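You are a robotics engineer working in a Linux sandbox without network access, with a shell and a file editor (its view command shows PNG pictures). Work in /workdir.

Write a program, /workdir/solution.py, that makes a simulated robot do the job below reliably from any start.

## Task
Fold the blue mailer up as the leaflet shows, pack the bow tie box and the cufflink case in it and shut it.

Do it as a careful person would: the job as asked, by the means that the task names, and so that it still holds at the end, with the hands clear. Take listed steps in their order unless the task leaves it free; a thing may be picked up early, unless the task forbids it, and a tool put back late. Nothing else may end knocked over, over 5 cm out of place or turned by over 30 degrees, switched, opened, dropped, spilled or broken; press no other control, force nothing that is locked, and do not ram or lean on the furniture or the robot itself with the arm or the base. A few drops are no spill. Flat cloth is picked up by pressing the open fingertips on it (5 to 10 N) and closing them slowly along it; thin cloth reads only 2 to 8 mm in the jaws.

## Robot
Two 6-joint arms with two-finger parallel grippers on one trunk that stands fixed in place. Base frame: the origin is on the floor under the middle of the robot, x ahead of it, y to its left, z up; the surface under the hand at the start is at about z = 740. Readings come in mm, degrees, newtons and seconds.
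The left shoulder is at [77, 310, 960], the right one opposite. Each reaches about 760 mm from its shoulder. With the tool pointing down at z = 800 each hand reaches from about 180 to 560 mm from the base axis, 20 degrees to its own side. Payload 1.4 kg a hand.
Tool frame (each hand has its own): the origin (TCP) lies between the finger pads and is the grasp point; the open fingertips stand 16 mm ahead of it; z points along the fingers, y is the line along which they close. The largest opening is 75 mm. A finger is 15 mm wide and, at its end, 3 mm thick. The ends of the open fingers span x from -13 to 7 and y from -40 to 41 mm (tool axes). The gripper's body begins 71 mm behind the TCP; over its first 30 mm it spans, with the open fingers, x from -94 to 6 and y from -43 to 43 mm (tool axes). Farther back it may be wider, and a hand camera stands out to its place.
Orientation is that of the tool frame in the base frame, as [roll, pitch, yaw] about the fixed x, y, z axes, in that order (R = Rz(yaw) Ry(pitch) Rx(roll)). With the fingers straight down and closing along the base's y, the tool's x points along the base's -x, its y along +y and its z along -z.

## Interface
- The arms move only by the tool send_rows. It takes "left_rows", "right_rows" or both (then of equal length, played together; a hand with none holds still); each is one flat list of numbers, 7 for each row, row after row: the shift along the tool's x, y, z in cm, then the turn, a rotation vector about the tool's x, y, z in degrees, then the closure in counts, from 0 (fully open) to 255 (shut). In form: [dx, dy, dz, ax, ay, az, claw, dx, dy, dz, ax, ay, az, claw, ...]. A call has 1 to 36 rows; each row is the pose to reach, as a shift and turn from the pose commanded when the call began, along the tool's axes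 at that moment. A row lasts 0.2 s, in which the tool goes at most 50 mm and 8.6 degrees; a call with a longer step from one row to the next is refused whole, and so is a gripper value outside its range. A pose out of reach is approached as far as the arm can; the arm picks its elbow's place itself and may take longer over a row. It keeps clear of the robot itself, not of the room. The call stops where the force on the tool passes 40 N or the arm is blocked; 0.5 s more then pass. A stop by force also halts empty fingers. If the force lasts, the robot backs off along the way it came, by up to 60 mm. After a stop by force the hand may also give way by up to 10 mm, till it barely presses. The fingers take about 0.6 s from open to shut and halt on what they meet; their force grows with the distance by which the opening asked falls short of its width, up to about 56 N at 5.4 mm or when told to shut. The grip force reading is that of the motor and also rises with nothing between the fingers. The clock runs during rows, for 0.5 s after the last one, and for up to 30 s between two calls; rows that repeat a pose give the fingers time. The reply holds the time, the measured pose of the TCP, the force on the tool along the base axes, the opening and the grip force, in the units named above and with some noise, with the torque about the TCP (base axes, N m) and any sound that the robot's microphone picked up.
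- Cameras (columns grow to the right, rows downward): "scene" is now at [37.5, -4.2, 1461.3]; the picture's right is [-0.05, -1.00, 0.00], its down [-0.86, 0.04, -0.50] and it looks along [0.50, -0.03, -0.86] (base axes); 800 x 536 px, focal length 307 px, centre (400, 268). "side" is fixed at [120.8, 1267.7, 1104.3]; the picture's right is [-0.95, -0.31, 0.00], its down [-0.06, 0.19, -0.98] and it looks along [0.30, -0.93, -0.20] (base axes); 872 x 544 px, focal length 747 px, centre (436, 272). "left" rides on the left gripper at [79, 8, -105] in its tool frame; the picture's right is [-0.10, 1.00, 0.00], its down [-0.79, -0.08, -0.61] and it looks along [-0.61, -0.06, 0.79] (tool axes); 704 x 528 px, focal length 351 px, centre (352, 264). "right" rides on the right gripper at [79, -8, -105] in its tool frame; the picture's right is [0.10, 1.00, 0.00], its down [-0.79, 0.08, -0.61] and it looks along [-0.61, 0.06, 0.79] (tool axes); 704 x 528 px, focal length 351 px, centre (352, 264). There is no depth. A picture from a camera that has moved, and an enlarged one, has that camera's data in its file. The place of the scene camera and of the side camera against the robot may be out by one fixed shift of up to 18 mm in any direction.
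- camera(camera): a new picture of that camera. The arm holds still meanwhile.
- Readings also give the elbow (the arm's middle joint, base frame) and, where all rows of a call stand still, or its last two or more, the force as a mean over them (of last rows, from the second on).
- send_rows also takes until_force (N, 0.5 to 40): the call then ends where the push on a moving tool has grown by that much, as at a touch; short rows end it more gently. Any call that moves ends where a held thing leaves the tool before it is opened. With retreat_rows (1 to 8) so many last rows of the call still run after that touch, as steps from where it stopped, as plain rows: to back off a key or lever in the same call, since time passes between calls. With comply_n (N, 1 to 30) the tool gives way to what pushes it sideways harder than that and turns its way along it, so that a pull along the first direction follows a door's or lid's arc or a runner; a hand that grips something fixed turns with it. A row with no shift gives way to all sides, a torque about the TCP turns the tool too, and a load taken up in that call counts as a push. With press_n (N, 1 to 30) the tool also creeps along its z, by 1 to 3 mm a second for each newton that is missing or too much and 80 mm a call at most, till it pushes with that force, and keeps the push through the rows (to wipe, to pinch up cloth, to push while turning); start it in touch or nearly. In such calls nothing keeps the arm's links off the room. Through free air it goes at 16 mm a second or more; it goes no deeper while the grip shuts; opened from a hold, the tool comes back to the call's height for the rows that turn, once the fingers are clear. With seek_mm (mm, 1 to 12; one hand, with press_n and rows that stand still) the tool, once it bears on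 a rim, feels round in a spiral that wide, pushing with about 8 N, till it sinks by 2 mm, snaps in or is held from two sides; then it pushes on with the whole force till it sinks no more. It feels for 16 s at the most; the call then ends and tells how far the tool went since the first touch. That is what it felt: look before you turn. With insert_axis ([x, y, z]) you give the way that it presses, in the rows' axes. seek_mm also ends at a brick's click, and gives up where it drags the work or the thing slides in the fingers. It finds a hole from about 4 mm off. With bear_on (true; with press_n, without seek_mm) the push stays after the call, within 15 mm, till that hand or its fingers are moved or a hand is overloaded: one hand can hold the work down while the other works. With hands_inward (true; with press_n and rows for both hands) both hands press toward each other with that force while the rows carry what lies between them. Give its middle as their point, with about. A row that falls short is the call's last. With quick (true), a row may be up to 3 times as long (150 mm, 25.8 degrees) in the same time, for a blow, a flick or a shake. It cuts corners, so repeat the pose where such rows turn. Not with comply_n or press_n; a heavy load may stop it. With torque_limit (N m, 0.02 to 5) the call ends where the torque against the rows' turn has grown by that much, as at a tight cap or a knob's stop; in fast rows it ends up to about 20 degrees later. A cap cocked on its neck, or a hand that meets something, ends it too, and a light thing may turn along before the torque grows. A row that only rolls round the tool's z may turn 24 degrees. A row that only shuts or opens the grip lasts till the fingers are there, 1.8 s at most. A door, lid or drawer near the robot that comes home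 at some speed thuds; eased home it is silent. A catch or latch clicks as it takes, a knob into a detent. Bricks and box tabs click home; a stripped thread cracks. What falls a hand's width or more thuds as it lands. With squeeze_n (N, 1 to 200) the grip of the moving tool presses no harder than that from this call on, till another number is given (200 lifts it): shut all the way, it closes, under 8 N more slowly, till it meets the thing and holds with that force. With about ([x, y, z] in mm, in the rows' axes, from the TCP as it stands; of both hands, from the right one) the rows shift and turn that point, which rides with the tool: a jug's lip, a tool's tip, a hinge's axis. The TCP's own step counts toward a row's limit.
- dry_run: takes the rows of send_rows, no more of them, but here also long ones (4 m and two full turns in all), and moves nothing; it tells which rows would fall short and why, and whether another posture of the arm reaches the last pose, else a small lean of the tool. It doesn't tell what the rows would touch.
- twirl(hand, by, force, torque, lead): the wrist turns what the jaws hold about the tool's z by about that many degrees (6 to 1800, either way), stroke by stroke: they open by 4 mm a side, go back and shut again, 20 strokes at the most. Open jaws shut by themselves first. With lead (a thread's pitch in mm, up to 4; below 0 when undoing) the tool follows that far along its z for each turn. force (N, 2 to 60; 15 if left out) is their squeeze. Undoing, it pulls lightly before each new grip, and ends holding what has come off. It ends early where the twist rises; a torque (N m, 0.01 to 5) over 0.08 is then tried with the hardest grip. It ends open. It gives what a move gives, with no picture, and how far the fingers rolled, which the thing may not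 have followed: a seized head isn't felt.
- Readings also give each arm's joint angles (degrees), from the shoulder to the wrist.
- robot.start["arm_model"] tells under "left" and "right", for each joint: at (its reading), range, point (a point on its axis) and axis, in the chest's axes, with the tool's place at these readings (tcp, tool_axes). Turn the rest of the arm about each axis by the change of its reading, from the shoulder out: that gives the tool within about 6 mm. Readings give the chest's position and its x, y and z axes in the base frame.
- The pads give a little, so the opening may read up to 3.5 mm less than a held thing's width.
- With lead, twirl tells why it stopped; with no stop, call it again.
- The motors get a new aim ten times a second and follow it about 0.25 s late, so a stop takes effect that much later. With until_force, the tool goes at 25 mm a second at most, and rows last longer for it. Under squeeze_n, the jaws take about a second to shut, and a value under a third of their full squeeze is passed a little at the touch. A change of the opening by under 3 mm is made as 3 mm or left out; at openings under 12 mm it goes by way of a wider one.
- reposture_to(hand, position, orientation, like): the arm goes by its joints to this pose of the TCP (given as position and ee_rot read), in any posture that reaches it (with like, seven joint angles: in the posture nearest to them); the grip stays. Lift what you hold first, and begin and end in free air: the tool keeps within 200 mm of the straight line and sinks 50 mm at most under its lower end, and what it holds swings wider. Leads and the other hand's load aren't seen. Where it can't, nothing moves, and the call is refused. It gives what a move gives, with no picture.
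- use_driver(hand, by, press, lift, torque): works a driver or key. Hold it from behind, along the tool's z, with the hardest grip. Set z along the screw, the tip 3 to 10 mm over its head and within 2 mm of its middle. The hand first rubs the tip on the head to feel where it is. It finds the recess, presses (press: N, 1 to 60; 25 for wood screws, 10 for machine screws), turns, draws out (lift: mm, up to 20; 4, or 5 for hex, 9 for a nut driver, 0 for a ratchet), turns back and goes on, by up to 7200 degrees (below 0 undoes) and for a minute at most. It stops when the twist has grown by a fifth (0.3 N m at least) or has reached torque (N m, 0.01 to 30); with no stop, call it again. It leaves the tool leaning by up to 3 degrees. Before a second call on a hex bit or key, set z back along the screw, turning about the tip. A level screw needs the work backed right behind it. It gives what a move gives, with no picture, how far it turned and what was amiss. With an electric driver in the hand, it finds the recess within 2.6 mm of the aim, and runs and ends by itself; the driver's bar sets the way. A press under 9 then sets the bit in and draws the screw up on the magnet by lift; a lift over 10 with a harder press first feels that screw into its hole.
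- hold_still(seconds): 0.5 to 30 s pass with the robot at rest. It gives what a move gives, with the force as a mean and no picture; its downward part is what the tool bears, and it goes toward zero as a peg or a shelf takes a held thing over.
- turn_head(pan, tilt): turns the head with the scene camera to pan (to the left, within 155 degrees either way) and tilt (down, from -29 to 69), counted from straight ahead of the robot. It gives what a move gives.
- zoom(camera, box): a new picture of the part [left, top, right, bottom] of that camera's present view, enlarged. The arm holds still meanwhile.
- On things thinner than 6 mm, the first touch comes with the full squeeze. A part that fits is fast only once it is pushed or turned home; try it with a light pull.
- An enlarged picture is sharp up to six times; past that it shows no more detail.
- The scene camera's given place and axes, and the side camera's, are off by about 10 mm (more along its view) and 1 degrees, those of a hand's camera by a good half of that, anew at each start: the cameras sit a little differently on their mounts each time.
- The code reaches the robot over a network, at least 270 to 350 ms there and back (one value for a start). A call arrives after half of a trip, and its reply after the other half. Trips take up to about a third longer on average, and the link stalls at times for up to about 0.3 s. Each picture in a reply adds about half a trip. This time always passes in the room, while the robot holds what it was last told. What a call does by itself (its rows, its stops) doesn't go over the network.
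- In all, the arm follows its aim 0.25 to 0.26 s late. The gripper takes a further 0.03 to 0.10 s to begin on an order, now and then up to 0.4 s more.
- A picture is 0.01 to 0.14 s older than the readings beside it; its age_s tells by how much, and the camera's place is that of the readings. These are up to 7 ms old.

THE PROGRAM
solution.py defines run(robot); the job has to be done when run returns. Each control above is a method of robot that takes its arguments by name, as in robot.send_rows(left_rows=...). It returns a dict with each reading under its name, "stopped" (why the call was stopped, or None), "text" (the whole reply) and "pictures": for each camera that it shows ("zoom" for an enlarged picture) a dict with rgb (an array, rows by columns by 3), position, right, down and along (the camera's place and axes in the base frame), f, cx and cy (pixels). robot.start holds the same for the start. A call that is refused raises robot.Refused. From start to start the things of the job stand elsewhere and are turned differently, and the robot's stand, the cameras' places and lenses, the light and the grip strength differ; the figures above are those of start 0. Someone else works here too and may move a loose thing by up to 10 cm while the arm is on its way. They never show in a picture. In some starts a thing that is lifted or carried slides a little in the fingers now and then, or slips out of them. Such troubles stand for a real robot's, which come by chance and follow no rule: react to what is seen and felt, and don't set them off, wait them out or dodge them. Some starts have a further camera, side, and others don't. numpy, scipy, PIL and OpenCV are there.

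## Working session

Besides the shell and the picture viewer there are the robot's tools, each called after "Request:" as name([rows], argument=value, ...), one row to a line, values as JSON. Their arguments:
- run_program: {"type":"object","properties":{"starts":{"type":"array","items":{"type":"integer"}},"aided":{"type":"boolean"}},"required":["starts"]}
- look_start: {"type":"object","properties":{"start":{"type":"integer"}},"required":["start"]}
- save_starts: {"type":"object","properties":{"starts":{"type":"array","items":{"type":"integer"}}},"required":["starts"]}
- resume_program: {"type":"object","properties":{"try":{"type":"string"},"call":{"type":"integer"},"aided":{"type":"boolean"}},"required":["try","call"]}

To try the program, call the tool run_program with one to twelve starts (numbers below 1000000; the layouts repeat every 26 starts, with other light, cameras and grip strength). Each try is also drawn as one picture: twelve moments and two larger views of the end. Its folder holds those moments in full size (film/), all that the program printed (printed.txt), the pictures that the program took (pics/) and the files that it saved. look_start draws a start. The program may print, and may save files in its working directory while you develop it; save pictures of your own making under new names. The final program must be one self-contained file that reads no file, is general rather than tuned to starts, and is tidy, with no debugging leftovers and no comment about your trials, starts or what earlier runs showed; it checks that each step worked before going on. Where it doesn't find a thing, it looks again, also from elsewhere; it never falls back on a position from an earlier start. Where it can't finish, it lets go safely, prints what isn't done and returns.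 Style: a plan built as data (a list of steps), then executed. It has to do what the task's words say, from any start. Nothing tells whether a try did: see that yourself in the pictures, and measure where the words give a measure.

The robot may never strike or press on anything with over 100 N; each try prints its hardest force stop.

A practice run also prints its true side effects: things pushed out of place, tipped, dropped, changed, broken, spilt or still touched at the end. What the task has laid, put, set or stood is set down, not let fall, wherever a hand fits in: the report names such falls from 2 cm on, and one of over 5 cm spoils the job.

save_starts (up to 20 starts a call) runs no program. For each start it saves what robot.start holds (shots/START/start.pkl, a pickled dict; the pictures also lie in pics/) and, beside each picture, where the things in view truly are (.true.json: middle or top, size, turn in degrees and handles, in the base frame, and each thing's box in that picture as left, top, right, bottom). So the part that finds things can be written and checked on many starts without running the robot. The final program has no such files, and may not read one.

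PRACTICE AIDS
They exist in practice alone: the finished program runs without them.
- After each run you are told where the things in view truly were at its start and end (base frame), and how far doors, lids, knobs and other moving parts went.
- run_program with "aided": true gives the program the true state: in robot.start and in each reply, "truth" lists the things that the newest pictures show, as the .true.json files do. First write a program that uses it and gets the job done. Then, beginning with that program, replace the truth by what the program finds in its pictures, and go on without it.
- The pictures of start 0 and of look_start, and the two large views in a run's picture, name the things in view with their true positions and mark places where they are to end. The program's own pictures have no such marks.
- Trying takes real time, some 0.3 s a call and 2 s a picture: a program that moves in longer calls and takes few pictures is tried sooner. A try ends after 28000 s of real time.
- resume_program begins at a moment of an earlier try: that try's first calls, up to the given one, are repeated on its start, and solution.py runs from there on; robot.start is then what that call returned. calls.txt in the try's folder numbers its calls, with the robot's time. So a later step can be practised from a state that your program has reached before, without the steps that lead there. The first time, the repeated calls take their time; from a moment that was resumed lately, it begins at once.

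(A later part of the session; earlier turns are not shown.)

Request:
run_program(starts=[14,27,30,32,33,34,37,39,41,42], aided=true)

```text
start 14: the program ran to its end; ended at 792 s after 321 calls; force stops 0; side effects: none; picture: runs/064_start14/film.png
truly, at the start (base frame, mm): blue mailer middle [386.0, 7.0, 741.0], turned -48.0 degrees; bow tie box middle [372.0, 307.0, 749.0], turned -112.0 degrees; blue mailer inside top [389.0, 9.0, 743.0], turned -48.0 degrees; cufflink case middle [224.0, -293.0, 751.0], turned 41.0 degrees; blue mailer left outer wall middle [298.0, 105.0, 741.0], turned to -0.0 degrees (shut 90.0, open 0.0); blue mailer left wall top middle [273.0, 132.0, 741.0], turned to 0.0 degrees (shut 90.0, open 0.0); blue mailer left inner wall middle [249.0, 159.0, 741.0], turned to 0.0 degrees (shut 90.0, open 0.0); blue mailer left back ear middle [373.0, 158.0, 741.0], turned to 0.0 degrees (shut 90.0, open 0.0); blue mailer front wall middle [318.0, -55.0, 741.0], turned to 0.0 degrees (shut 90.0, open 0.0); blue mailer right front ear middle [400.0, -145.0, 741.0], turned to -0.0 degrees (shut 90.0, open 0.0); blue mailer left front ear middle [237.0, 36.0, 741.0], turned to -0.0 degrees (shut 90.0, open 0.0); blue mailer back wall middle [455.0, 69.0, 741.0], turned to -0.0 degrees (shut 90.0, open 0.0); blue mailer left lid wing middle [448.0, 213.0, 741.0], turned to 0.0 degrees (shut 90.0, open 0.0); blue mailer right outer wall middle [475.0, -92.0, 741.0], turned to -0.0 degrees (shut 90.0, open 0.0); blue mailer right wall top middle [499.0, -119.0, 741.0], turned to 0.0 degrees (shut 90.0, open 0.0); blue mailer lid middle [523.0, 129.0, 741.0], turned to -0.0 degrees (shut 90.0, open 0.0)
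truly, at the end (base frame, mm): blue mailer middle [434.0, -1.0, 741.0], turned -87.0 degrees; bow tie box middle [464.0, 11.0, 752.0], turned -87.0 degrees; blue mailer inside top [438.0, -1.0, 743.0], turned -87.0 degrees; cufflink case middle [415.0, -12.0, 754.0], turned 93.0 degrees; blue mailer left wall top middle [428.0, 94.0, 809.0], turned to 83.5 degrees (shut 90.0, open 0.0); blue mailer left front ear middle [395.0, 92.0, 774.0], turned to 89.5 degrees (shut 90.0, open 0.0); blue mailer right front ear middle [406.0, -98.0, 774.0], turned to 89.5 degrees (shut 90.0, open 0.0); blue mailer right wall top middle [439.0, -96.0, 809.0], turned to 81.3 degrees (shut 90.0, open 0.0); blue mailer left outer wall middle [428.0, 97.0, 775.0], turned to 89.6 degrees (shut 90.0, open 0.0); blue mailer right outer wall middle [439.0, -99.0, 775.0], turned to 89.6 degrees (shut 90.0, open 0.0); blue mailer left inner wall middle [428.0, 90.0, 776.0], turned to 95.8 degrees (shut 90.0, open 0.0)
truly, parts that move: blue mailer left outer wall turns from 90 (shut) to 0 (open) degrees: -0 at the start, -0 to 90.4 on the way, 89.6 at the end; blue mailer left wall top turns from 90 (shut) to 0 (open) degrees: 0 at the start, -0.1 to 98.3 on the way, 83.5 at the end; blue mailer left inner wall turns from 90 (shut) to 0 (open) degrees: 0 at the start, 0 to 101.3 on the way, 95.8 at the end; blue mailer left back ear turns from 90 (shut) to 0 (open) degrees: 0 at the start, -54.8 to 153.8 on the way, 89.5 at the end; blue mailer front wall turns from 90 (shut) to 0 (open) degrees: 0 at the start, 0 to 138.6 on the way, 89.3 at the end; blue mailer right front ear turns from 90 (shut) to 0 (open) degrees: -0 at the start, -5.5 to 161 on the way, 89.5 at the end; blue mailer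 left front ear turns from 90 (shut) to 0 (open) degrees: -0 at the start, -5.5 to 161.1 on the way, 89.5 at the end; blue mailer back wall turns from 90 (shut) to 0 (open) degrees: -0 at the start, -0 to 153.9 on the way, 91.1 at the end

start 27: the program ran to its end; ended at 775 s after 299 calls; force stops 0; side effects: none; picture: runs/064_start27/film.png
truly, at the start (base frame, mm): blue mailer middle [417.0, -130.0, 741.0], turned -12.0 degrees; bow tie box middle [495.0, 308.0, 749.0], turned -13.0 degrees; blue mailer inside top [417.0, -126.0, 743.0], turned -12.0 degrees; cufflink case middle [450.0, -498.0, 751.0], turned -16.0 degrees; blue mailer tuck flap middle [471.0, 135.0, 741.0], turned to -0.0 degrees (shut 90.0, open 0.0); blue mailer left lid wing middle [344.0, 73.0, 741.0], turned to 0.0 degrees (shut 90.0, open 0.0); blue mailer left front ear middle [279.0, -194.0, 741.0], turned to -0.0 degrees (shut 90.0, open 0.0); blue mailer front wall middle [398.0, -220.0, 741.0], turned to 0.0 degrees (shut 90.0, open 0.0)
truly, at the end (base frame, mm): blue mailer middle [455.0, 1.0, 741.0], turned -87.0 degrees; bow tie box middle [486.0, 15.0, 752.0], turned 93.0 degrees; blue mailer inside top [459.0, 1.0, 743.0], turned -87.0 degrees; cufflink case middle [434.0, -10.0, 754.0], turned -87.0 degrees; blue mailer right front ear middle [427.0, -96.0, 774.0], turned to 89.5 degrees (shut 90.0, open 0.0); blue mailer left wall top middle [450.0, 96.0, 809.0], turned to 81.3 degrees (shut 90.0, open 0.0); blue mailer left front ear middle [417.0, 94.0, 774.0], turned to 89.5 degrees (shut 90.0, open 0.0); blue mailer right wall top middle [460.0, -94.0, 809.0], turned to 81.5 degrees (shut 90.0, open 0.0); blue mailer left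 outer wall middle [449.0, 100.0, 775.0], turned to 89.6 degrees (shut 90.0, open 0.0)
truly, parts that move: blue mailer tuck flap turns from 90 (shut) to 0 (open) degrees: -0 at the start, -0 to 121 on the way, 88.1 at the end; blue mailer left lid wing turns from 90 (shut) to 0 (open) degrees: 0 at the start, 0 to 93.8 on the way, 89.1 at the end; blue mailer left front ear turns from 90 (shut) to 0 (open) degrees: -0 at the start, -8.7 to 161.5 on the way, 89.5 at the end; blue mailer front wall turns from 90 (shut) to 0 (open) degrees: 0 at the start, 0 to 140.5 on the way, 89.4 at the end; blue mailer right front ear turns from 90 (shut) to 0 (open) degrees: -0 at the start, -8.7 to 159.4 on the way, 89.5 at the end; blue mailer left outer wall turns from 90 (shut) to 0 (open) degrees: -0 at the start, -0 to 90.4 on the way, 89.6 at the end; blue mailer left wall top turns from 90 (shut) to 0 (open) degrees: -0 at the start, -0 to 98.1 on the way, 81.3 at the end; blue mailer left inner wall turns from 90 (shut) to 0 (open) degrees: -0 at the start, -0 to 107.8 on the way, 98 at the end

start 30: the program ran to its end; ended at 870 s after 343 calls; force stops 0; side effects: none; picture: runs/064_start30/film.png
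truly, at the start (base frame, mm): blue mailer middle [447.0, 2.0, 741.0], turned 38.0 degrees; bow tie box middle [533.0, 450.0, 749.0], turned 56.0 degrees; blue mailer inside top [444.0, 5.0, 743.0], turned 38.0 degrees; cufflink case middle [506.0, -296.0, 751.0], turned 116.0 degrees; blue mailer left wall top middle [313.0, -101.0, 741.0], turned to -0.0 degrees (shut 90.0, open 0.0); blue mailer left inner wall middle [284.0, -123.0, 741.0], turned to -0.0 degrees (shut 90.0, open 0.0); blue mailer left outer wall middle [342.0, -78.0, 741.0], turned to -0.0 degrees (shut 90.0, open 0.0); blue mailer left front ear middle [406.0, -144.0, 741.0], turned to -0.0 degrees (shut 90.0, open 0.0); blue mailer left back ear middle [295.0, 1.0, 741.0], turned to 0.0 degrees (shut 90.0, open 0.0); blue mailer lid middle [335.0, 148.0, 741.0], turned to -0.0 degrees (shut 90.0, open 0.0); blue mailer tuck flap middle [282.0, 217.0, 741.0], turned to -0.0 degrees (shut 90.0, open 0.0); blue mailer left lid wing middle [246.0, 80.0, 741.0], turned to -0.0 degrees (shut 90.0, open 0.0); blue mailer back wall middle [390.0, 76.0, 741.0], turned to -0.0 degrees (shut 90.0, open 0.0); blue mailer right lid wing middle [423.0, 216.0, 741.0], turned to 0.0 degrees (shut 90.0, open 0.0); blue mailer front wall middle [503.0, -71.0, 741.0], turned to 0.0 degrees (shut 90.0, open 0.0); blue mailer right back ear middle [487.0, 148.0, 741.0], turned to 0.0 degrees (shut 90.0, open 0.0)
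truly, at the end (base frame, mm): blue mailer middle [419.0, 5.0, 741.0], turned -85.0 degrees; bow tie box middle [450.0, 16.0, 752.0], turned 95.0 degrees; blue mailer inside top [423.0, 5.0, 743.0], turned -85.0 degrees; cufflink case middle [402.0, -12.0, 754.0], turned 98.0 degrees; blue mailer right front ear middle [395.0, -93.0, 774.0], turned to 89.5 degrees (shut 90.0, open 0.0); blue mailer left wall top middle [410.0, 100.0, 809.0], turned to 83.6 degrees (shut 90.0, open 0.0); blue mailer right wall top middle [428.0, -90.0, 809.0], turned to 84.0 degrees (shut 90.0, open 0.0); blue mailer left front ear middle [377.0, 97.0, 774.0], turned to 89.5 degrees (shut 90.0, open 0.0); blue mailer left outer wall middle [410.0, 103.0, 775.0], turned to 89.6 degrees (shut 90.0, open 0.0); blue mailer right outer wall middle [428.0, -93.0, 775.0], turned to 89.6 degrees (shut 90.0, open 0.0); blue mailer left inner wall middle [410.0, 96.0, 776.0], turned to 95.7 degrees (shut 90.0, open 0.0)
truly, parts that move: blue mailer left wall top turns from 90 (shut) to 0 (open) degrees: -0 at the start, -0.1 to 98.2 on the way, 83.6 at the end; blue mailer left inner wall turns from 90 (shut) to 0 (open) degrees: -0 at the start, -0 to 101 on the way, 95.7 at the end; blue mailer left outer wall turns from 90 (shut) to 0 (open) degrees: -0 at the start, -0 to 90.4 on the way, 89.6 at the end; blue mailer left front ear turns from 90 (shut) to 0 (open) degrees: -0 at the start, -9.4 to 161.3 on the way, 89.5 at the end; blue mailer left back ear turns from 90 (shut) to 0 (open) degrees: 0 at the start, -47.5 to 154.5 on the way, 89.5 at the end; blue mailer lid turns from 90 (shut) to 0 (open) degrees: -0 at the start, -15.7 to 91.2 on the way, 91.2 at the end; blue mailer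 tuck flap turns from 90 (shut) to 0 (open) degrees: -0 at the start, -0 to 124.2 on the way, 88.4 at the end; blue mailer left lid wing turns from 90 (shut) to 0 (open) degrees: -0 at the start, -0.1 to 91.2 on the way, 89.1 at the end

start 32: the program ran to its end; ended at 817 s after 333 calls; force stops 0; side effects: none; picture: runs/064_start32/film.png
truly, at the start (base frame, mm): blue mailer middle [479.0, 24.0, 741.0], turned -60.0 degrees; bow tie box middle [353.0, 306.0, 749.0], turned 23.0 degrees; blue mailer inside top [482.0, 26.0, 743.0], turned -60.0 degrees; cufflink case middle [511.0, -413.0, 751.0], turned 86.0 degrees; blue mailer left front ear middle [340.0, 84.0, 741.0], turned to -0.0 degrees (shut 90.0, open 0.0); blue mailer left wall top middle [395.0, 170.0, 741.0], turned to 0.0 degrees (shut 90.0, open 0.0); blue mailer left outer wall middle [414.0, 138.0, 741.0], turned to -0.0 degrees (shut 90.0, open 0.0); blue mailer left inner wall middle [377.0, 202.0, 741.0], turned to 0.0 degrees (shut 90.0, open 0.0); blue mailer front wall middle [399.0, -22.0, 741.0], turned to 0.0 degrees (shut 90.0, open 0.0); blue mailer left back ear middle [498.0, 174.0, 741.0], turned to 0.0 degrees (shut 90.0, open 0.0); blue mailer back wall middle [559.0, 70.0, 741.0], turned to -0.0 degrees (shut 90.0, open 0.0); blue mailer right front ear middle [460.0, -127.0, 741.0], turned to -0.0 degrees (shut 90.0, open 0.0); blue mailer left lid wing middle [583.0, 212.0, 741.0], turned to 0.0 degrees (shut 90.0, open 0.0); blue mailer right outer wall middle [544.0, -91.0, 741.0], turned to -0.0 degrees (shut 90.0, open 0.0); blue mailer lid middle [638.0, 114.0, 741.0], turned to -0.0 degrees (shut 90.0, open 0.0); blue mailer right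 back ear middle [618.0, -37.0, 741.0], turned to 0.0 degrees (shut 90.0, open 0.0)
truly, at the end (base frame, mm): blue mailer middle [441.0, 1.0, 741.0], turned -87.0 degrees; bow tie box middle [472.0, 18.0, 752.0], turned 93.0 degrees; blue mailer inside top [445.0, 2.0, 743.0], turned -87.0 degrees; cufflink case middle [421.0, -10.0, 754.0], turned 95.0 degrees; blue mailer left wall top middle [435.0, 96.0, 809.0], turned to 85.3 degrees (shut 90.0, open 0.0); blue mailer left front ear middle [403.0, 94.0, 774.0], turned to 89.5 degrees (shut 90.0, open 0.0); blue mailer right front ear middle [414.0, -95.0, 774.0], turned to 89.5 degrees (shut 90.0, open 0.0); blue mailer right wall top middle [447.0, -94.0, 809.0], turned to 81.0 degrees (shut 90.0, open 0.0); blue mailer left outer wall middle [435.0, 100.0, 775.0], turned to 89.6 degrees (shut 90.0, open 0.0)
truly, parts that move: blue mailer left front ear turns from 90 (shut) to 0 (open) degrees: -0 at the start, -8 to 161.7 on the way, 89.5 at the end; blue mailer left wall top turns from 90 (shut) to 0 (open) degrees: 0 at the start, -0.1 to 98.2 on the way, 85.3 at the end; blue mailer left outer wall turns from 90 (shut) to 0 (open) degrees: -0 at the start, -0 to 90.4 on the way, 89.6 at the end; blue mailer left inner wall turns from 90 (shut) to 0 (open) degrees: 0 at the start, 0 to 99.5 on the way, 94.1 at the end; blue mailer front wall turns from 90 (shut) to 0 (open) degrees: 0 at the start, 0 to 140.2 on the way, 89.4 at the end; blue mailer left back ear turns from 90 (shut) to 0 (open) degrees: 0 at the start, -41.3 to 155.1 on the way, 89.5 at the end; blue mailer back wall turns from 90 (shut) to 0 (open) degrees: -0 at the start, -0 to 150.2 on the way, 90.8 at the end; blue mailer right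 front ear turns from 90 (shut) to 0 (open) degrees: -0 at the start, -8 to 161.6 on the way, 89.5 at the end

start 33: the program ran to its end; ended at 872 s after 345 calls; force stops 1, the hardest at 40 N; side effects: none; picture: runs/064_start33/film.png
truly, at the start (base frame, mm): blue mailer middle [426.0, -64.0, 741.0], turned -128.0 degrees; bow tie box middle [303.0, 322.0, 749.0], turned -12.0 degrees; blue mailer inside top [429.0, -67.0, 743.0], turned -128.0 degrees; cufflink case middle [359.0, -355.0, 751.0], turned 140.0 degrees; blue mailer right front ear middle [279.0, -103.0, 741.0], turned to -0.0 degrees (shut 90.0, open 0.0); blue mailer right outer wall middle [344.0, -168.0, 741.0], turned to -0.0 degrees (shut 90.0, open 0.0); blue mailer right wall top middle [321.0, -196.0, 741.0], turned to 0.0 degrees (shut 90.0, open 0.0); blue mailer right inner wall middle [299.0, -225.0, 741.0], turned to 0.0 degrees (shut 90.0, open 0.0); blue mailer left front ear middle [430.0, 88.0, 741.0], turned to -0.0 degrees (shut 90.0, open 0.0); blue mailer front wall middle [354.0, -7.0, 741.0], turned to 0.0 degrees (shut 90.0, open 0.0); blue mailer right back ear middle [422.0, -216.0, 741.0], turned to 0.0 degrees (shut 90.0, open 0.0); blue mailer left outer wall middle [508.0, 39.0, 741.0], turned to -0.0 degrees (shut 90.0, open 0.0); blue mailer back wall middle [499.0, -122.0, 741.0], turned to -0.0 degrees (shut 90.0, open 0.0); blue mailer left wall top middle [531.0, 68.0, 741.0], turned to 0.0 degrees (shut 90.0, open 0.0); blue mailer left inner wall middle [553.0, 97.0, 741.0], turned to 0.0 degrees (shut 90.0, open 0.0); blue mailer right lid wing middle [501.0, -266.0, 741.0], turned to 0.0 degrees (shut 90.0, open 0.0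)
truly, at the end (base frame, mm): blue mailer middle [432.0, -14.0, 741.0], turned -89.0 degrees; bow tie box middle [464.0, 1.0, 752.0], turned 91.0 degrees; blue mailer inside top [436.0, -14.0, 743.0], turned -89.0 degrees; cufflink case middle [412.0, -26.0, 754.0], turned -89.0 degrees; blue mailer right front ear middle [401.0, -110.0, 774.0], turned to 89.5 degrees (shut 90.0, open 0.0); blue mailer right wall top middle [434.0, -109.0, 809.0], turned to 80.5 degrees (shut 90.0, open 0.0); blue mailer left wall top middle [430.0, 81.0, 809.0], turned to 80.6 degrees (shut 90.0, open 0.0); blue mailer left front ear middle [397.0, 80.0, 774.0], turned to 89.5 degrees (shut 90.0, open 0.0); blue mailer right outer wall middle [434.0, -112.0, 775.0], turned to 89.7 degrees (shut 90.0, open 0.0)
truly, parts that move: blue mailer right front ear turns from 90 (shut) to 0 (open) degrees: -0 at the start, -7.8 to 161.4 on the way, 89.5 at the end; blue mailer right outer wall turns from 90 (shut) to 0 (open) degrees: -0 at the start, -0 to 90.4 on the way, 89.7 at the end; blue mailer right wall top turns from 90 (shut) to 0 (open) degrees: 0 at the start, -0.1 to 98.1 on the way, 80.5 at the end; blue mailer right inner wall turns from 90 (shut) to 0 (open) degrees: 0 at the start, 0 to 109.9 on the way, 98.8 at the end; blue mailer left front ear turns from 90 (shut) to 0 (open) degrees: -0 at the start, -7.8 to 157.7 on the way, 89.5 at the end; blue mailer front wall turns from 90 (shut) to 0 (open) degrees: 0 at the start, 0 to 140.1 on the way, 89.3 at the end; blue mailer right back ear turns from 90 (shut) to 0 (open) degrees: 0 at the start, -64.2 to 150 on the way, 89.5 at the end; blue mailer left outer wall turns from 90 (shut) to 0 (open) degrees: -0 at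 the start, -0 to 90.4 on the way, 89.7 at the end

start 34: the program ran to its end; ended at 841 s after 334 calls; force stops 0; side effects: none; picture: runs/064_start34/film.png
truly, at the start (base frame, mm): blue mailer middle [475.0, -46.0, 741.0], turned -26.0 degrees; bow tie box middle [485.0, 340.0, 749.0], turned 73.0 degrees; blue mailer inside top [477.0, -42.0, 743.0], turned -26.0 degrees; cufflink case middle [373.0, -247.0, 751.0], turned 162.0 degrees; blue mailer front wall middle [435.0, -129.0, 741.0], turned to 0.0 degrees (shut 90.0, open 0.0); blue mailer left front ear middle [326.0, -75.0, 741.0], turned to -0.0 degrees (shut 90.0, open 0.0); blue mailer right front ear middle [544.0, -181.0, 741.0], turned to -0.0 degrees (shut 90.0, open 0.0); blue mailer left outer wall middle [357.0, 12.0, 741.0], turned to -0.0 degrees (shut 90.0, open 0.0); blue mailer left wall top middle [324.0, 28.0, 741.0], turned to -0.0 degrees (shut 90.0, open 0.0); blue mailer right outer wall middle [594.0, -104.0, 741.0], turned to -0.0 degrees (shut 90.0, open 0.0); blue mailer left inner wall middle [291.0, 44.0, 741.0], turned to -0.0 degrees (shut 90.0, open 0.0); blue mailer right wall top middle [627.0, -120.0, 741.0], turned to 0.0 degrees (shut 90.0, open 0.0); blue mailer back wall middle [516.0, 37.0, 741.0], turned to -0.0 degrees (shut 90.0, open 0.0); blue mailer left back ear middle [406.0, 89.0, 741.0], turned to 0.0 degrees (shut 90.0, open 0.0); blue mailer right inner wall middle [660.0, -136.0, 741.0], turned to 0.0 degrees (shut 90.0, open 0.0); blue mailer right back ear middle [624.0, -17.0, 741.0], turned to 0.0 degrees (shut 90.0, open 0.0)
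truly, at the end (base frame, mm): blue mailer middle [447.0, -1.0, 741.0], turned -88.0 degrees; bow tie box middle [478.0, 11.0, 752.0], turned 92.0 degrees; blue mailer inside top [451.0, -1.0, 743.0], turned -88.0 degrees; cufflink case middle [427.0, -13.0, 754.0], turned -88.0 degrees; blue mailer left wall top middle [443.0, 94.0, 809.0], turned to 81.7 degrees (shut 90.0, open 0.0); blue mailer left front ear middle [410.0, 92.0, 774.0], turned to 89.5 degrees (shut 90.0, open 0.0); blue mailer right front ear middle [418.0, -98.0, 774.0], turned to 89.5 degrees (shut 90.0, open 0.0); blue mailer right wall top middle [451.0, -97.0, 809.0], turned to 81.2 degrees (shut 90.0, open 0.0); blue mailer left outer wall middle [443.0, 97.0, 775.0], turned to 89.6 degrees (shut 90.0, open 0.0)
truly, parts that move: blue mailer front wall turns from 90 (shut) to 0 (open) degrees: 0 at the start, 0 to 142.1 on the way, 89.4 at the end; blue mailer left front ear turns from 90 (shut) to 0 (open) degrees: -0 at the start, -12.1 to 158.7 on the way, 89.5 at the end; blue mailer right front ear turns from 90 (shut) to 0 (open) degrees: -0 at the start, -12.1 to 156.7 on the way, 89.5 at the end; blue mailer left outer wall turns from 90 (shut) to 0 (open) degrees: -0 at the start, -0 to 90.5 on the way, 89.6 at the end; blue mailer left wall top turns from 90 (shut) to 0 (open) degrees: -0 at the start, -0 to 98.6 on the way, 81.7 at the end; blue mailer right outer wall turns from 90 (shut) to 0 (open) degrees: -0 at the start, -0 to 90.4 on the way, 89.7 at the end; blue mailer left inner wall turns from 90 (shut) to 0 (open) degrees: -0 at the start, -0 to 104.9 on the way, 97.6 at the end; blue mailer right wall top turns from 90 (shut) to 0 (open) degrees: 0 at the start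, 0 to 98.7 on the way, 81.2 at the end

start 37: the program ran to its end; ended at 978 s after 378 calls; force stops 2, the hardest at 47 N; side effects: none; picture: runs/064_start37/film.png
truly, at the start (base frame, mm): blue mailer middle [404.0, 32.0, 741.0], turned 125.0 degrees; bow tie box middle [418.0, 324.0, 749.0], turned 175.0 degrees; blue mailer inside top [400.0, 30.0, 743.0], turned 125.0 degrees; cufflink case middle [401.0, -388.0, 751.0], turned 32.0 degrees; blue mailer left lid wing middle [318.0, -165.0, 741.0], turned to 0.0 degrees (shut 90.0, open 0.0); blue mailer lid middle [253.0, -73.0, 741.0], turned to -0.0 degrees (shut 90.0, open 0.0); blue mailer left back ear middle [399.0, -120.0, 741.0], turned to 0.0 degrees (shut 90.0, open 0.0); blue mailer back wall middle [328.0, -21.0, 741.0], turned to -0.0 degrees (shut 90.0, open 0.0); blue mailer tuck flap middle [182.0, -124.0, 741.0], turned to -0.0 degrees (shut 90.0, open 0.0); blue mailer right wall top middle [307.0, 170.0, 741.0], turned to 0.0 degrees (shut 90.0, open 0.0); blue mailer right outer wall middle [328.0, 140.0, 741.0], turned to -0.0 degrees (shut 90.0, open 0.0); blue mailer right inner wall middle [286.0, 200.0, 741.0], turned to 0.0 degrees (shut 90.0, open 0.0); blue mailer right back ear middle [259.0, 79.0, 741.0], turned to 0.0 degrees (shut 90.0, open 0.0); blue mailer right front ear middle [409.0, 184.0, 741.0], turned to -0.0 degrees (shut 90.0, open 0.0); blue mailer left outer wall middle [480.0, -76.0, 741.0], turned to -0.0 degrees (shut 90.0, open 0.0); blue mailer left wall top middle [501.0, -106.0, 741.0], turned to 0.0 degrees (shut 90.0, open 0.0)
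truly, at the end (base frame, mm): blue mailer middle [422.0, 5.0, 741.0], turned -89.0 degrees; bow tie box middle [447.0, 13.0, 752.0], turned -88.0 degrees; blue mailer inside top [426.0, 5.0, 743.0], turned -89.0 degrees; cufflink case middle [390.0, -10.0, 754.0], turned 93.0 degrees; blue mailer left wall top middle [421.0, 100.0, 809.0], turned to 81.7 degrees (shut 90.0, open 0.0); blue mailer left front ear middle [388.0, 99.0, 774.0], turned to 89.5 degrees (shut 90.0, open 0.0); blue mailer left outer wall middle [421.0, 103.0, 775.0], turned to 89.6 degrees (shut 90.0, open 0.0); blue mailer right wall top middle [423.0, -91.0, 809.0], turned to 85.3 degrees (shut 90.0, open 0.0); blue mailer left lid wing middle [419.0, 92.0, 793.0], turned to 88.9 degrees (shut 90.0, open 0.0); blue mailer right front ear middle [390.0, -91.0, 774.0], turned to 89.5 degrees (shut 90.0, open 0.0); blue mailer left inner wall middle [421.0, 96.0, 777.0], turned to 97.6 degrees (shut 90.0, open 0.0); blue mailer right outer wall middle [423.0, -94.0, 775.0], turned to 89.6 degrees (shut 90.0, open 0.0); blue mailer right lid wing middle [420.0, -83.0, 793.0], turned to 88.9 degrees (shut 90.0, open 0.0); blue mailer left back ear middle [453.0, 100.0, 773.0], turned to 89.5 degrees (shut 90.0, open 0.0); blue mailer right inner wall middle [423.0, -87.0, 776.0], turned to 94.0 degrees (shut 90.0, open 0.0)
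truly, parts that move: blue mailer left lid wing turns from 90 (shut) to 0 (open) degrees: 0 at the start, -0.2 to 90.2 on the way, 88.9 at the end; blue mailer lid turns from 90 (shut) to 0 (open) degrees: -0 at the start, -11.6 to 81 on the way, 80.8 at the end; blue mailer left back ear turns from 90 (shut) to 0 (open) degrees: 0 at the start, -30.2 to 152.8 on the way, 89.5 at the end; blue mailer back wall turns from 90 (shut) to 0 (open) degrees: -0 at the start, -0 to 147.6 on the way, 90.4 at the end; blue mailer tuck flap turns from 90 (shut) to 0 (open) degrees: -0 at the start, -0 to 125.1 on the way, 97.4 at the end; blue mailer right wall top turns from 90 (shut) to 0 (open) degrees: 0 at the start, 0 to 99 on the way, 85.3 at the end; blue mailer right outer wall turns from 90 (shut) to 0 (open) degrees: -0 at the start, -0 to 90.4 on the way, 89.6 at the end; blue mailer right inner wall turns from 90 (shut) to 0 (open) degrees: 0 at the start, 0 to 100.9 on the way, 94 at the end

start 39: the program ran to its end; ended at 815 s after 341 calls; force stops 0; side effects: none; picture: runs/064_start39/film.png
truly, at the start (base frame, mm): blue mailer middle [399.0, 20.0, 741.0], turned -76.0 degrees; bow tie box middle [471.0, 278.0, 749.0], turned 81.0 degrees; blue mailer inside top [403.0, 21.0, 743.0], turned -76.0 degrees; cufflink case middle [536.0, -231.0, 751.0], turned 69.0 degrees; blue mailer left inner wall middle [351.0, 220.0, 741.0], turned to 0.0 degrees (shut 90.0, open 0.0); blue mailer right inner wall middle [447.0, -179.0, 741.0], turned to 0.0 degrees (shut 90.0, open 0.0); blue mailer left wall top middle [359.0, 185.0, 741.0], turned to 0.0 degrees (shut 90.0, open 0.0); blue mailer right front ear middle [339.0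, -119.0, 741.0], turned to -0.0 degrees (shut 90.0, open 0.0); blue mailer right wall top middle [438.0, -144.0, 741.0], turned to 0.0 degrees (shut 90.0, open 0.0); blue mailer left outer wall middle [368.0, 149.0, 741.0], turned to -0.0 degrees (shut 90.0, open 0.0); blue mailer left back ear middle [459.0, 160.0, 741.0], turned to 0.0 degrees (shut 90.0, open 0.0); blue mailer right outer wall middle [430.0, -108.0, 741.0], turned to -0.0 degrees (shut 90.0, open 0.0)
truly, at the end (base frame, mm): blue mailer middle [442.0, -7.0, 741.0], turned -89.0 degrees; bow tie box middle [473.0, 5.0, 752.0], turned 91.0 degrees; blue mailer inside top [446.0, -7.0, 743.0], turned -89.0 degrees; cufflink case middle [424.0, -16.0, 754.0], turned 91.0 degrees; blue mailer right front ear middle [410.0, -102.0, 774.0], turned to 89.5 degrees (shut 90.0, open 0.0); blue mailer left wall top middle [440.0, 88.0, 809.0], turned to 84.1 degrees (shut 90.0, open 0.0); blue mailer right wall top middle [443.0, -102.0, 809.0], turned to 83.1 degrees (shut 90.0, open 0.0); blue mailer left front ear middle [407.0, 88.0, 774.0], turned to 89.5 degrees (shut 90.0, open 0.0); blue mailer left outer wall middle [440.0, 92.0, 775.0], turned to 89.6 degrees (shut 90.0, open 0.0); blue mailer right outer wall middle [443.0, -105.0, 775.0], turned to 89.6 degrees (shut 90.0, open 0.0)
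truly, parts that move: blue mailer left inner wall turns from 90 (shut) to 0 (open) degrees: 0 at the start, 0 to 99 on the way, 95.3 at the end; blue mailer right inner wall turns from 90 (shut) to 0 (open) degrees: 0 at the start, 0 to 101.9 on the way, 96.2 at the end; blue mailer left wall top turns from 90 (shut) to 0 (open) degrees: 0 at the start, -0.1 to 98.8 on the way, 84.1 at the end; blue mailer right front ear turns from 90 (shut) to 0 (open) degrees: -0 at the start, -8.5 to 160.8 on the way, 89.5 at the end; blue mailer right wall top turns from 90 (shut) to 0 (open) degrees: 0 at the start, -0.1 to 98.8 on the way, 83.1 at the end; blue mailer left outer wall turns from 90 (shut) to 0 (open) degrees: -0 at the start, -0 to 90.4 on the way, 89.6 at the end; blue mailer left back ear turns from 90 (shut) to 0 (open) degrees: 0 at the start, -47.9 to 155.5 on the way, 89.5 at the end; blue mailer right outer wall turns from 90 (shut) to 0 (open) degrees: -0 at the start, -0 to 90.4 on the way, 89.6 at the end

start 41: the program ran to its end; ended at 936 s after 379 calls; force stops 0; side effects: none; picture: runs/064_start41/film.png
truly, at the start (base frame, mm): blue mailer middle [508.0, -26.0, 741.0], turned 46.0 degrees; bow tie box middle [525.0, 390.0, 749.0], turned 122.0 degrees; blue mailer inside top [505.0, -24.0, 743.0], turned 46.0 degrees; cufflink case middle [510.0, -256.0, 751.0], turned -168.0 degrees; blue mailer tuck flap middle [314.0, 163.0, 741.0], turned to -0.0 degrees (shut 90.0, open 0.0); blue mailer lid middle [377.0, 102.0, 741.0], turned to -0.0 degrees (shut 90.0, open 0.0); blue mailer left lid wing middle [298.0, 22.0, 741.0], turned to 0.0 degrees (shut 90.0, open 0.0); blue mailer back wall middle [442.0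, 38.0, 741.0], turned to -0.0 degrees (shut 90.0, open 0.0); blue mailer right lid wing middle [455.0, 182.0, 741.0], turned to 0.0 degrees (shut 90.0, open 0.0); blue mailer left back ear middle [358.0, -49.0, 741.0], turned to 0.0 degrees (shut 90.0, open 0.0); blue mailer right back ear middle [528.0, 124.0, 741.0], turned to 0.0 degrees (shut 90.0, open 0.0); blue mailer left outer wall middle [416.0, -121.0, 741.0], turned to -0.0 degrees (shut 90.0, open 0.0); blue mailer left wall top middle [390.0, -147.0, 741.0], turned to 0.0 degrees (shut 90.0, open 0.0); blue mailer left inner wall middle [365.0, -173.0, 741.0], turned to 0.0 degrees (shut 90.0, open 0.0); blue mailer right outer wall middle [600.0, 68.0, 741.0], turned to -0.0 degrees (shut 90.0, open 0.0); blue mailer right wall top middle [626.0, 94.0, 741.0], turned to 0.0 degrees (shut 90.0, open 0.0)
truly, at the end (base frame, mm): blue mailer middle [425.0, -11.0, 741.0], turned -90.0 degrees; bow tie box middle [456.0, 0.0, 752.0], turned 90.0 degrees; blue mailer inside top [429.0, -11.0, 743.0], turned -90.0 degrees; cufflink case middle [404.0, -22.0, 754.0], turned -90.0 degrees; blue mailer right front ear middle [393.0, -107.0, 774.0], turned to 89.5 degrees (shut 90.0, open 0.0); blue mailer right wall top middle [426.0, -106.0, 809.0], turned to 85.7 degrees (shut 90.0, open 0.0); blue mailer right outer wall middle [426.0, -110.0, 775.0], turned to 89.6 degrees (shut 90.0, open 0.0); blue mailer left wall top middle [424.0, 84.0, 809.0], turned to 80.7 degrees (shut 90.0, open 0.0); blue mailer left front ear middle [391.0, 84.0, 774.0], turned to 89.5 degrees (shut 90.0, open 0.0); blue mailer right inner wall middle [426.0, -103.0, 776.0], turned to 93.7 degrees (shut 90.0, open 0.0);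 blue mailer right lid wing middle [427.0, -99.0, 781.0], turned to 89.1 degrees (shut 90.0, open 0.0)
truly, parts that move: blue mailer tuck flap turns from 90 (shut) to 0 (open) degrees: -0 at the start, -0 to 127.7 on the way, 88.4 at the end; blue mailer lid turns from 90 (shut) to 0 (open) degrees: -0 at the start, -19.7 to 91.2 on the way, 91.2 at the end; blue mailer left lid wing turns from 90 (shut) to 0 (open) degrees: 0 at the start, 0 to 92.8 on the way, 89.1 at the end; blue mailer back wall turns from 90 (shut) to 0 (open) degrees: -0 at the start, -0 to 158 on the way, 91.1 at the end; blue mailer right lid wing turns from 90 (shut) to 0 (open) degrees: 0 at the start, 0 to 92 on the way, 89.1 at the end; blue mailer left back ear turns from 90 (shut) to 0 (open) degrees: 0 at the start, -68.1 to 157.2 on the way, 89.5 at the end; blue mailer right back ear turns from 90 (shut) to 0 (open) degrees: 0 at the start, -68.1 to 152.5 on the way, 89.5 at the end; blue mailer left outer wall turns from 90 (shut) to 0 (open) degrees: -0 at the start, -0.2 to 90.4 on the way, 89.7 at the end

start 42: the program ran to its end; ended at 862 s after 336 calls; force stops 0; side effects: none; picture: runs/064_start42/film.png
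truly, at the start (base frame, mm): blue mailer middle [372.0, -27.0, 741.0], turned -83.0 degrees; bow tie box middle [512.0, 273.0, 749.0], turned -146.0 degrees; blue mailer inside top [376.0, -26.0, 743.0], turned -83.0 degrees; cufflink case middle [273.0, -410.0, 751.0], turned 21.0 degrees; blue mailer right outer wall middle [388.0, -158.0, 741.0], turned to -0.0 degrees (shut 90.0, open 0.0); blue mailer right wall top middle [393.0, -194.0, 741.0], turned to 0.0 degrees (shut 90.0, open 0.0); blue mailer right front ear middle [297.0, -159.0, 741.0], turned to -0.0 degrees (shut 90.0, open 0.0); blue mailer right inner wall middle [398.0, -230.0, 741.0], turned to 0.0 degrees (shut 90.0, open 0.0); blue mailer right back ear middle [478.0, -136.0, 741.0], turned to 0.0 degrees (shut 90.0, open 0.0); blue mailer front wall middle [281.0, -38.0, 741.0], turned to 0.0 degrees (shut 90.0, open 0.0); blue mailer back wall middle [464.0, -15.0, 741.0], turned to -0.0 degrees (shut 90.0, open 0.0); blue mailer right lid wing middle [568.0, -115.0, 741.0], turned to 0.0 degrees (shut 90.0, open 0.0); blue mailer lid middle [554.0, -4.0, 741.0], turned to -0.0 degrees (shut 90.0, open 0.0); blue mailer left front ear middle [267.0, 82.0, 741.0], turned to -0.0 degrees (shut 90.0, open 0.0); blue mailer left inner wall middle [347.0, 177.0, 741.0], turned to 0.0 degrees (shut 90.0, open 0.0); blue mailer left outer wall middle [356.0, 104.0, 741.0], turned to -0.0 degrees (shut 90.0, open 0.0)
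truly, at the end (base frame, mm): blue mailer middle [437.0, 8.0, 741.0], turned -85.0 degrees; bow tie box middle [468.0, 7.0, 752.0], turned -86.0 degrees; blue mailer inside top [441.0, 8.0, 743.0], turned -85.0 degrees; cufflink case middle [416.0, -3.0, 754.0], turned 94.0 degrees; blue mailer left wall top middle [429.0, 102.0, 809.0], turned to 80.5 degrees (shut 90.0, open 0.0); blue mailer left front ear middle [397.0, 100.0, 774.0], turned to 89.5 degrees (shut 90.0, open 0.0); blue mailer left outer wall middle [429.0, 106.0, 775.0], turned to 89.7 degrees (shut 90.0, open 0.0); blue mailer right front ear middle [412.0, -90.0, 774.0], turned to 89.5 degrees (shut 90.0, open 0.0); blue mailer right wall top middle [445.0, -87.0, 808.0], turned to 93.7 degrees (shut 90.0, open 0.0)
truly, parts that move: blue mailer right outer wall turns from 90 (shut) to 0 (open) degrees: -0 at the start, -0 to 90.4 on the way, 89.6 at the end; blue mailer right wall top turns from 90 (shut) to 0 (open) degrees: 0 at the start, 0 to 98.8 on the way, 93.7 at the end; blue mailer right front ear turns from 90 (shut) to 0 (open) degrees: -0 at the start, -6.6 to 160.8 on the way, 89.5 at the end; blue mailer right inner wall turns from 90 (shut) to 0 (open) degrees: 0 at the start, 0 to 109.7 on the way, 85.7 at the end; blue mailer right back ear turns from 90 (shut) to 0 (open) degrees: 0 at the start, -46.8 to 148.3 on the way, 89.5 at the end; blue mailer front wall turns from 90 (shut) to 0 (open) degrees: 0 at the start, 0 to 139.2 on the way, 89.4 at the end; blue mailer back wall turns from 90 (shut) to 0 (open) degrees: -0 at the start, -0 to 151.6 on the way, 90.8 at the end; blue mailer right lid wing turns from 90 (shut) to 0 (open) degrees: 0 at the start, 0 to 92.7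 on the way, 89.1 at the end
```

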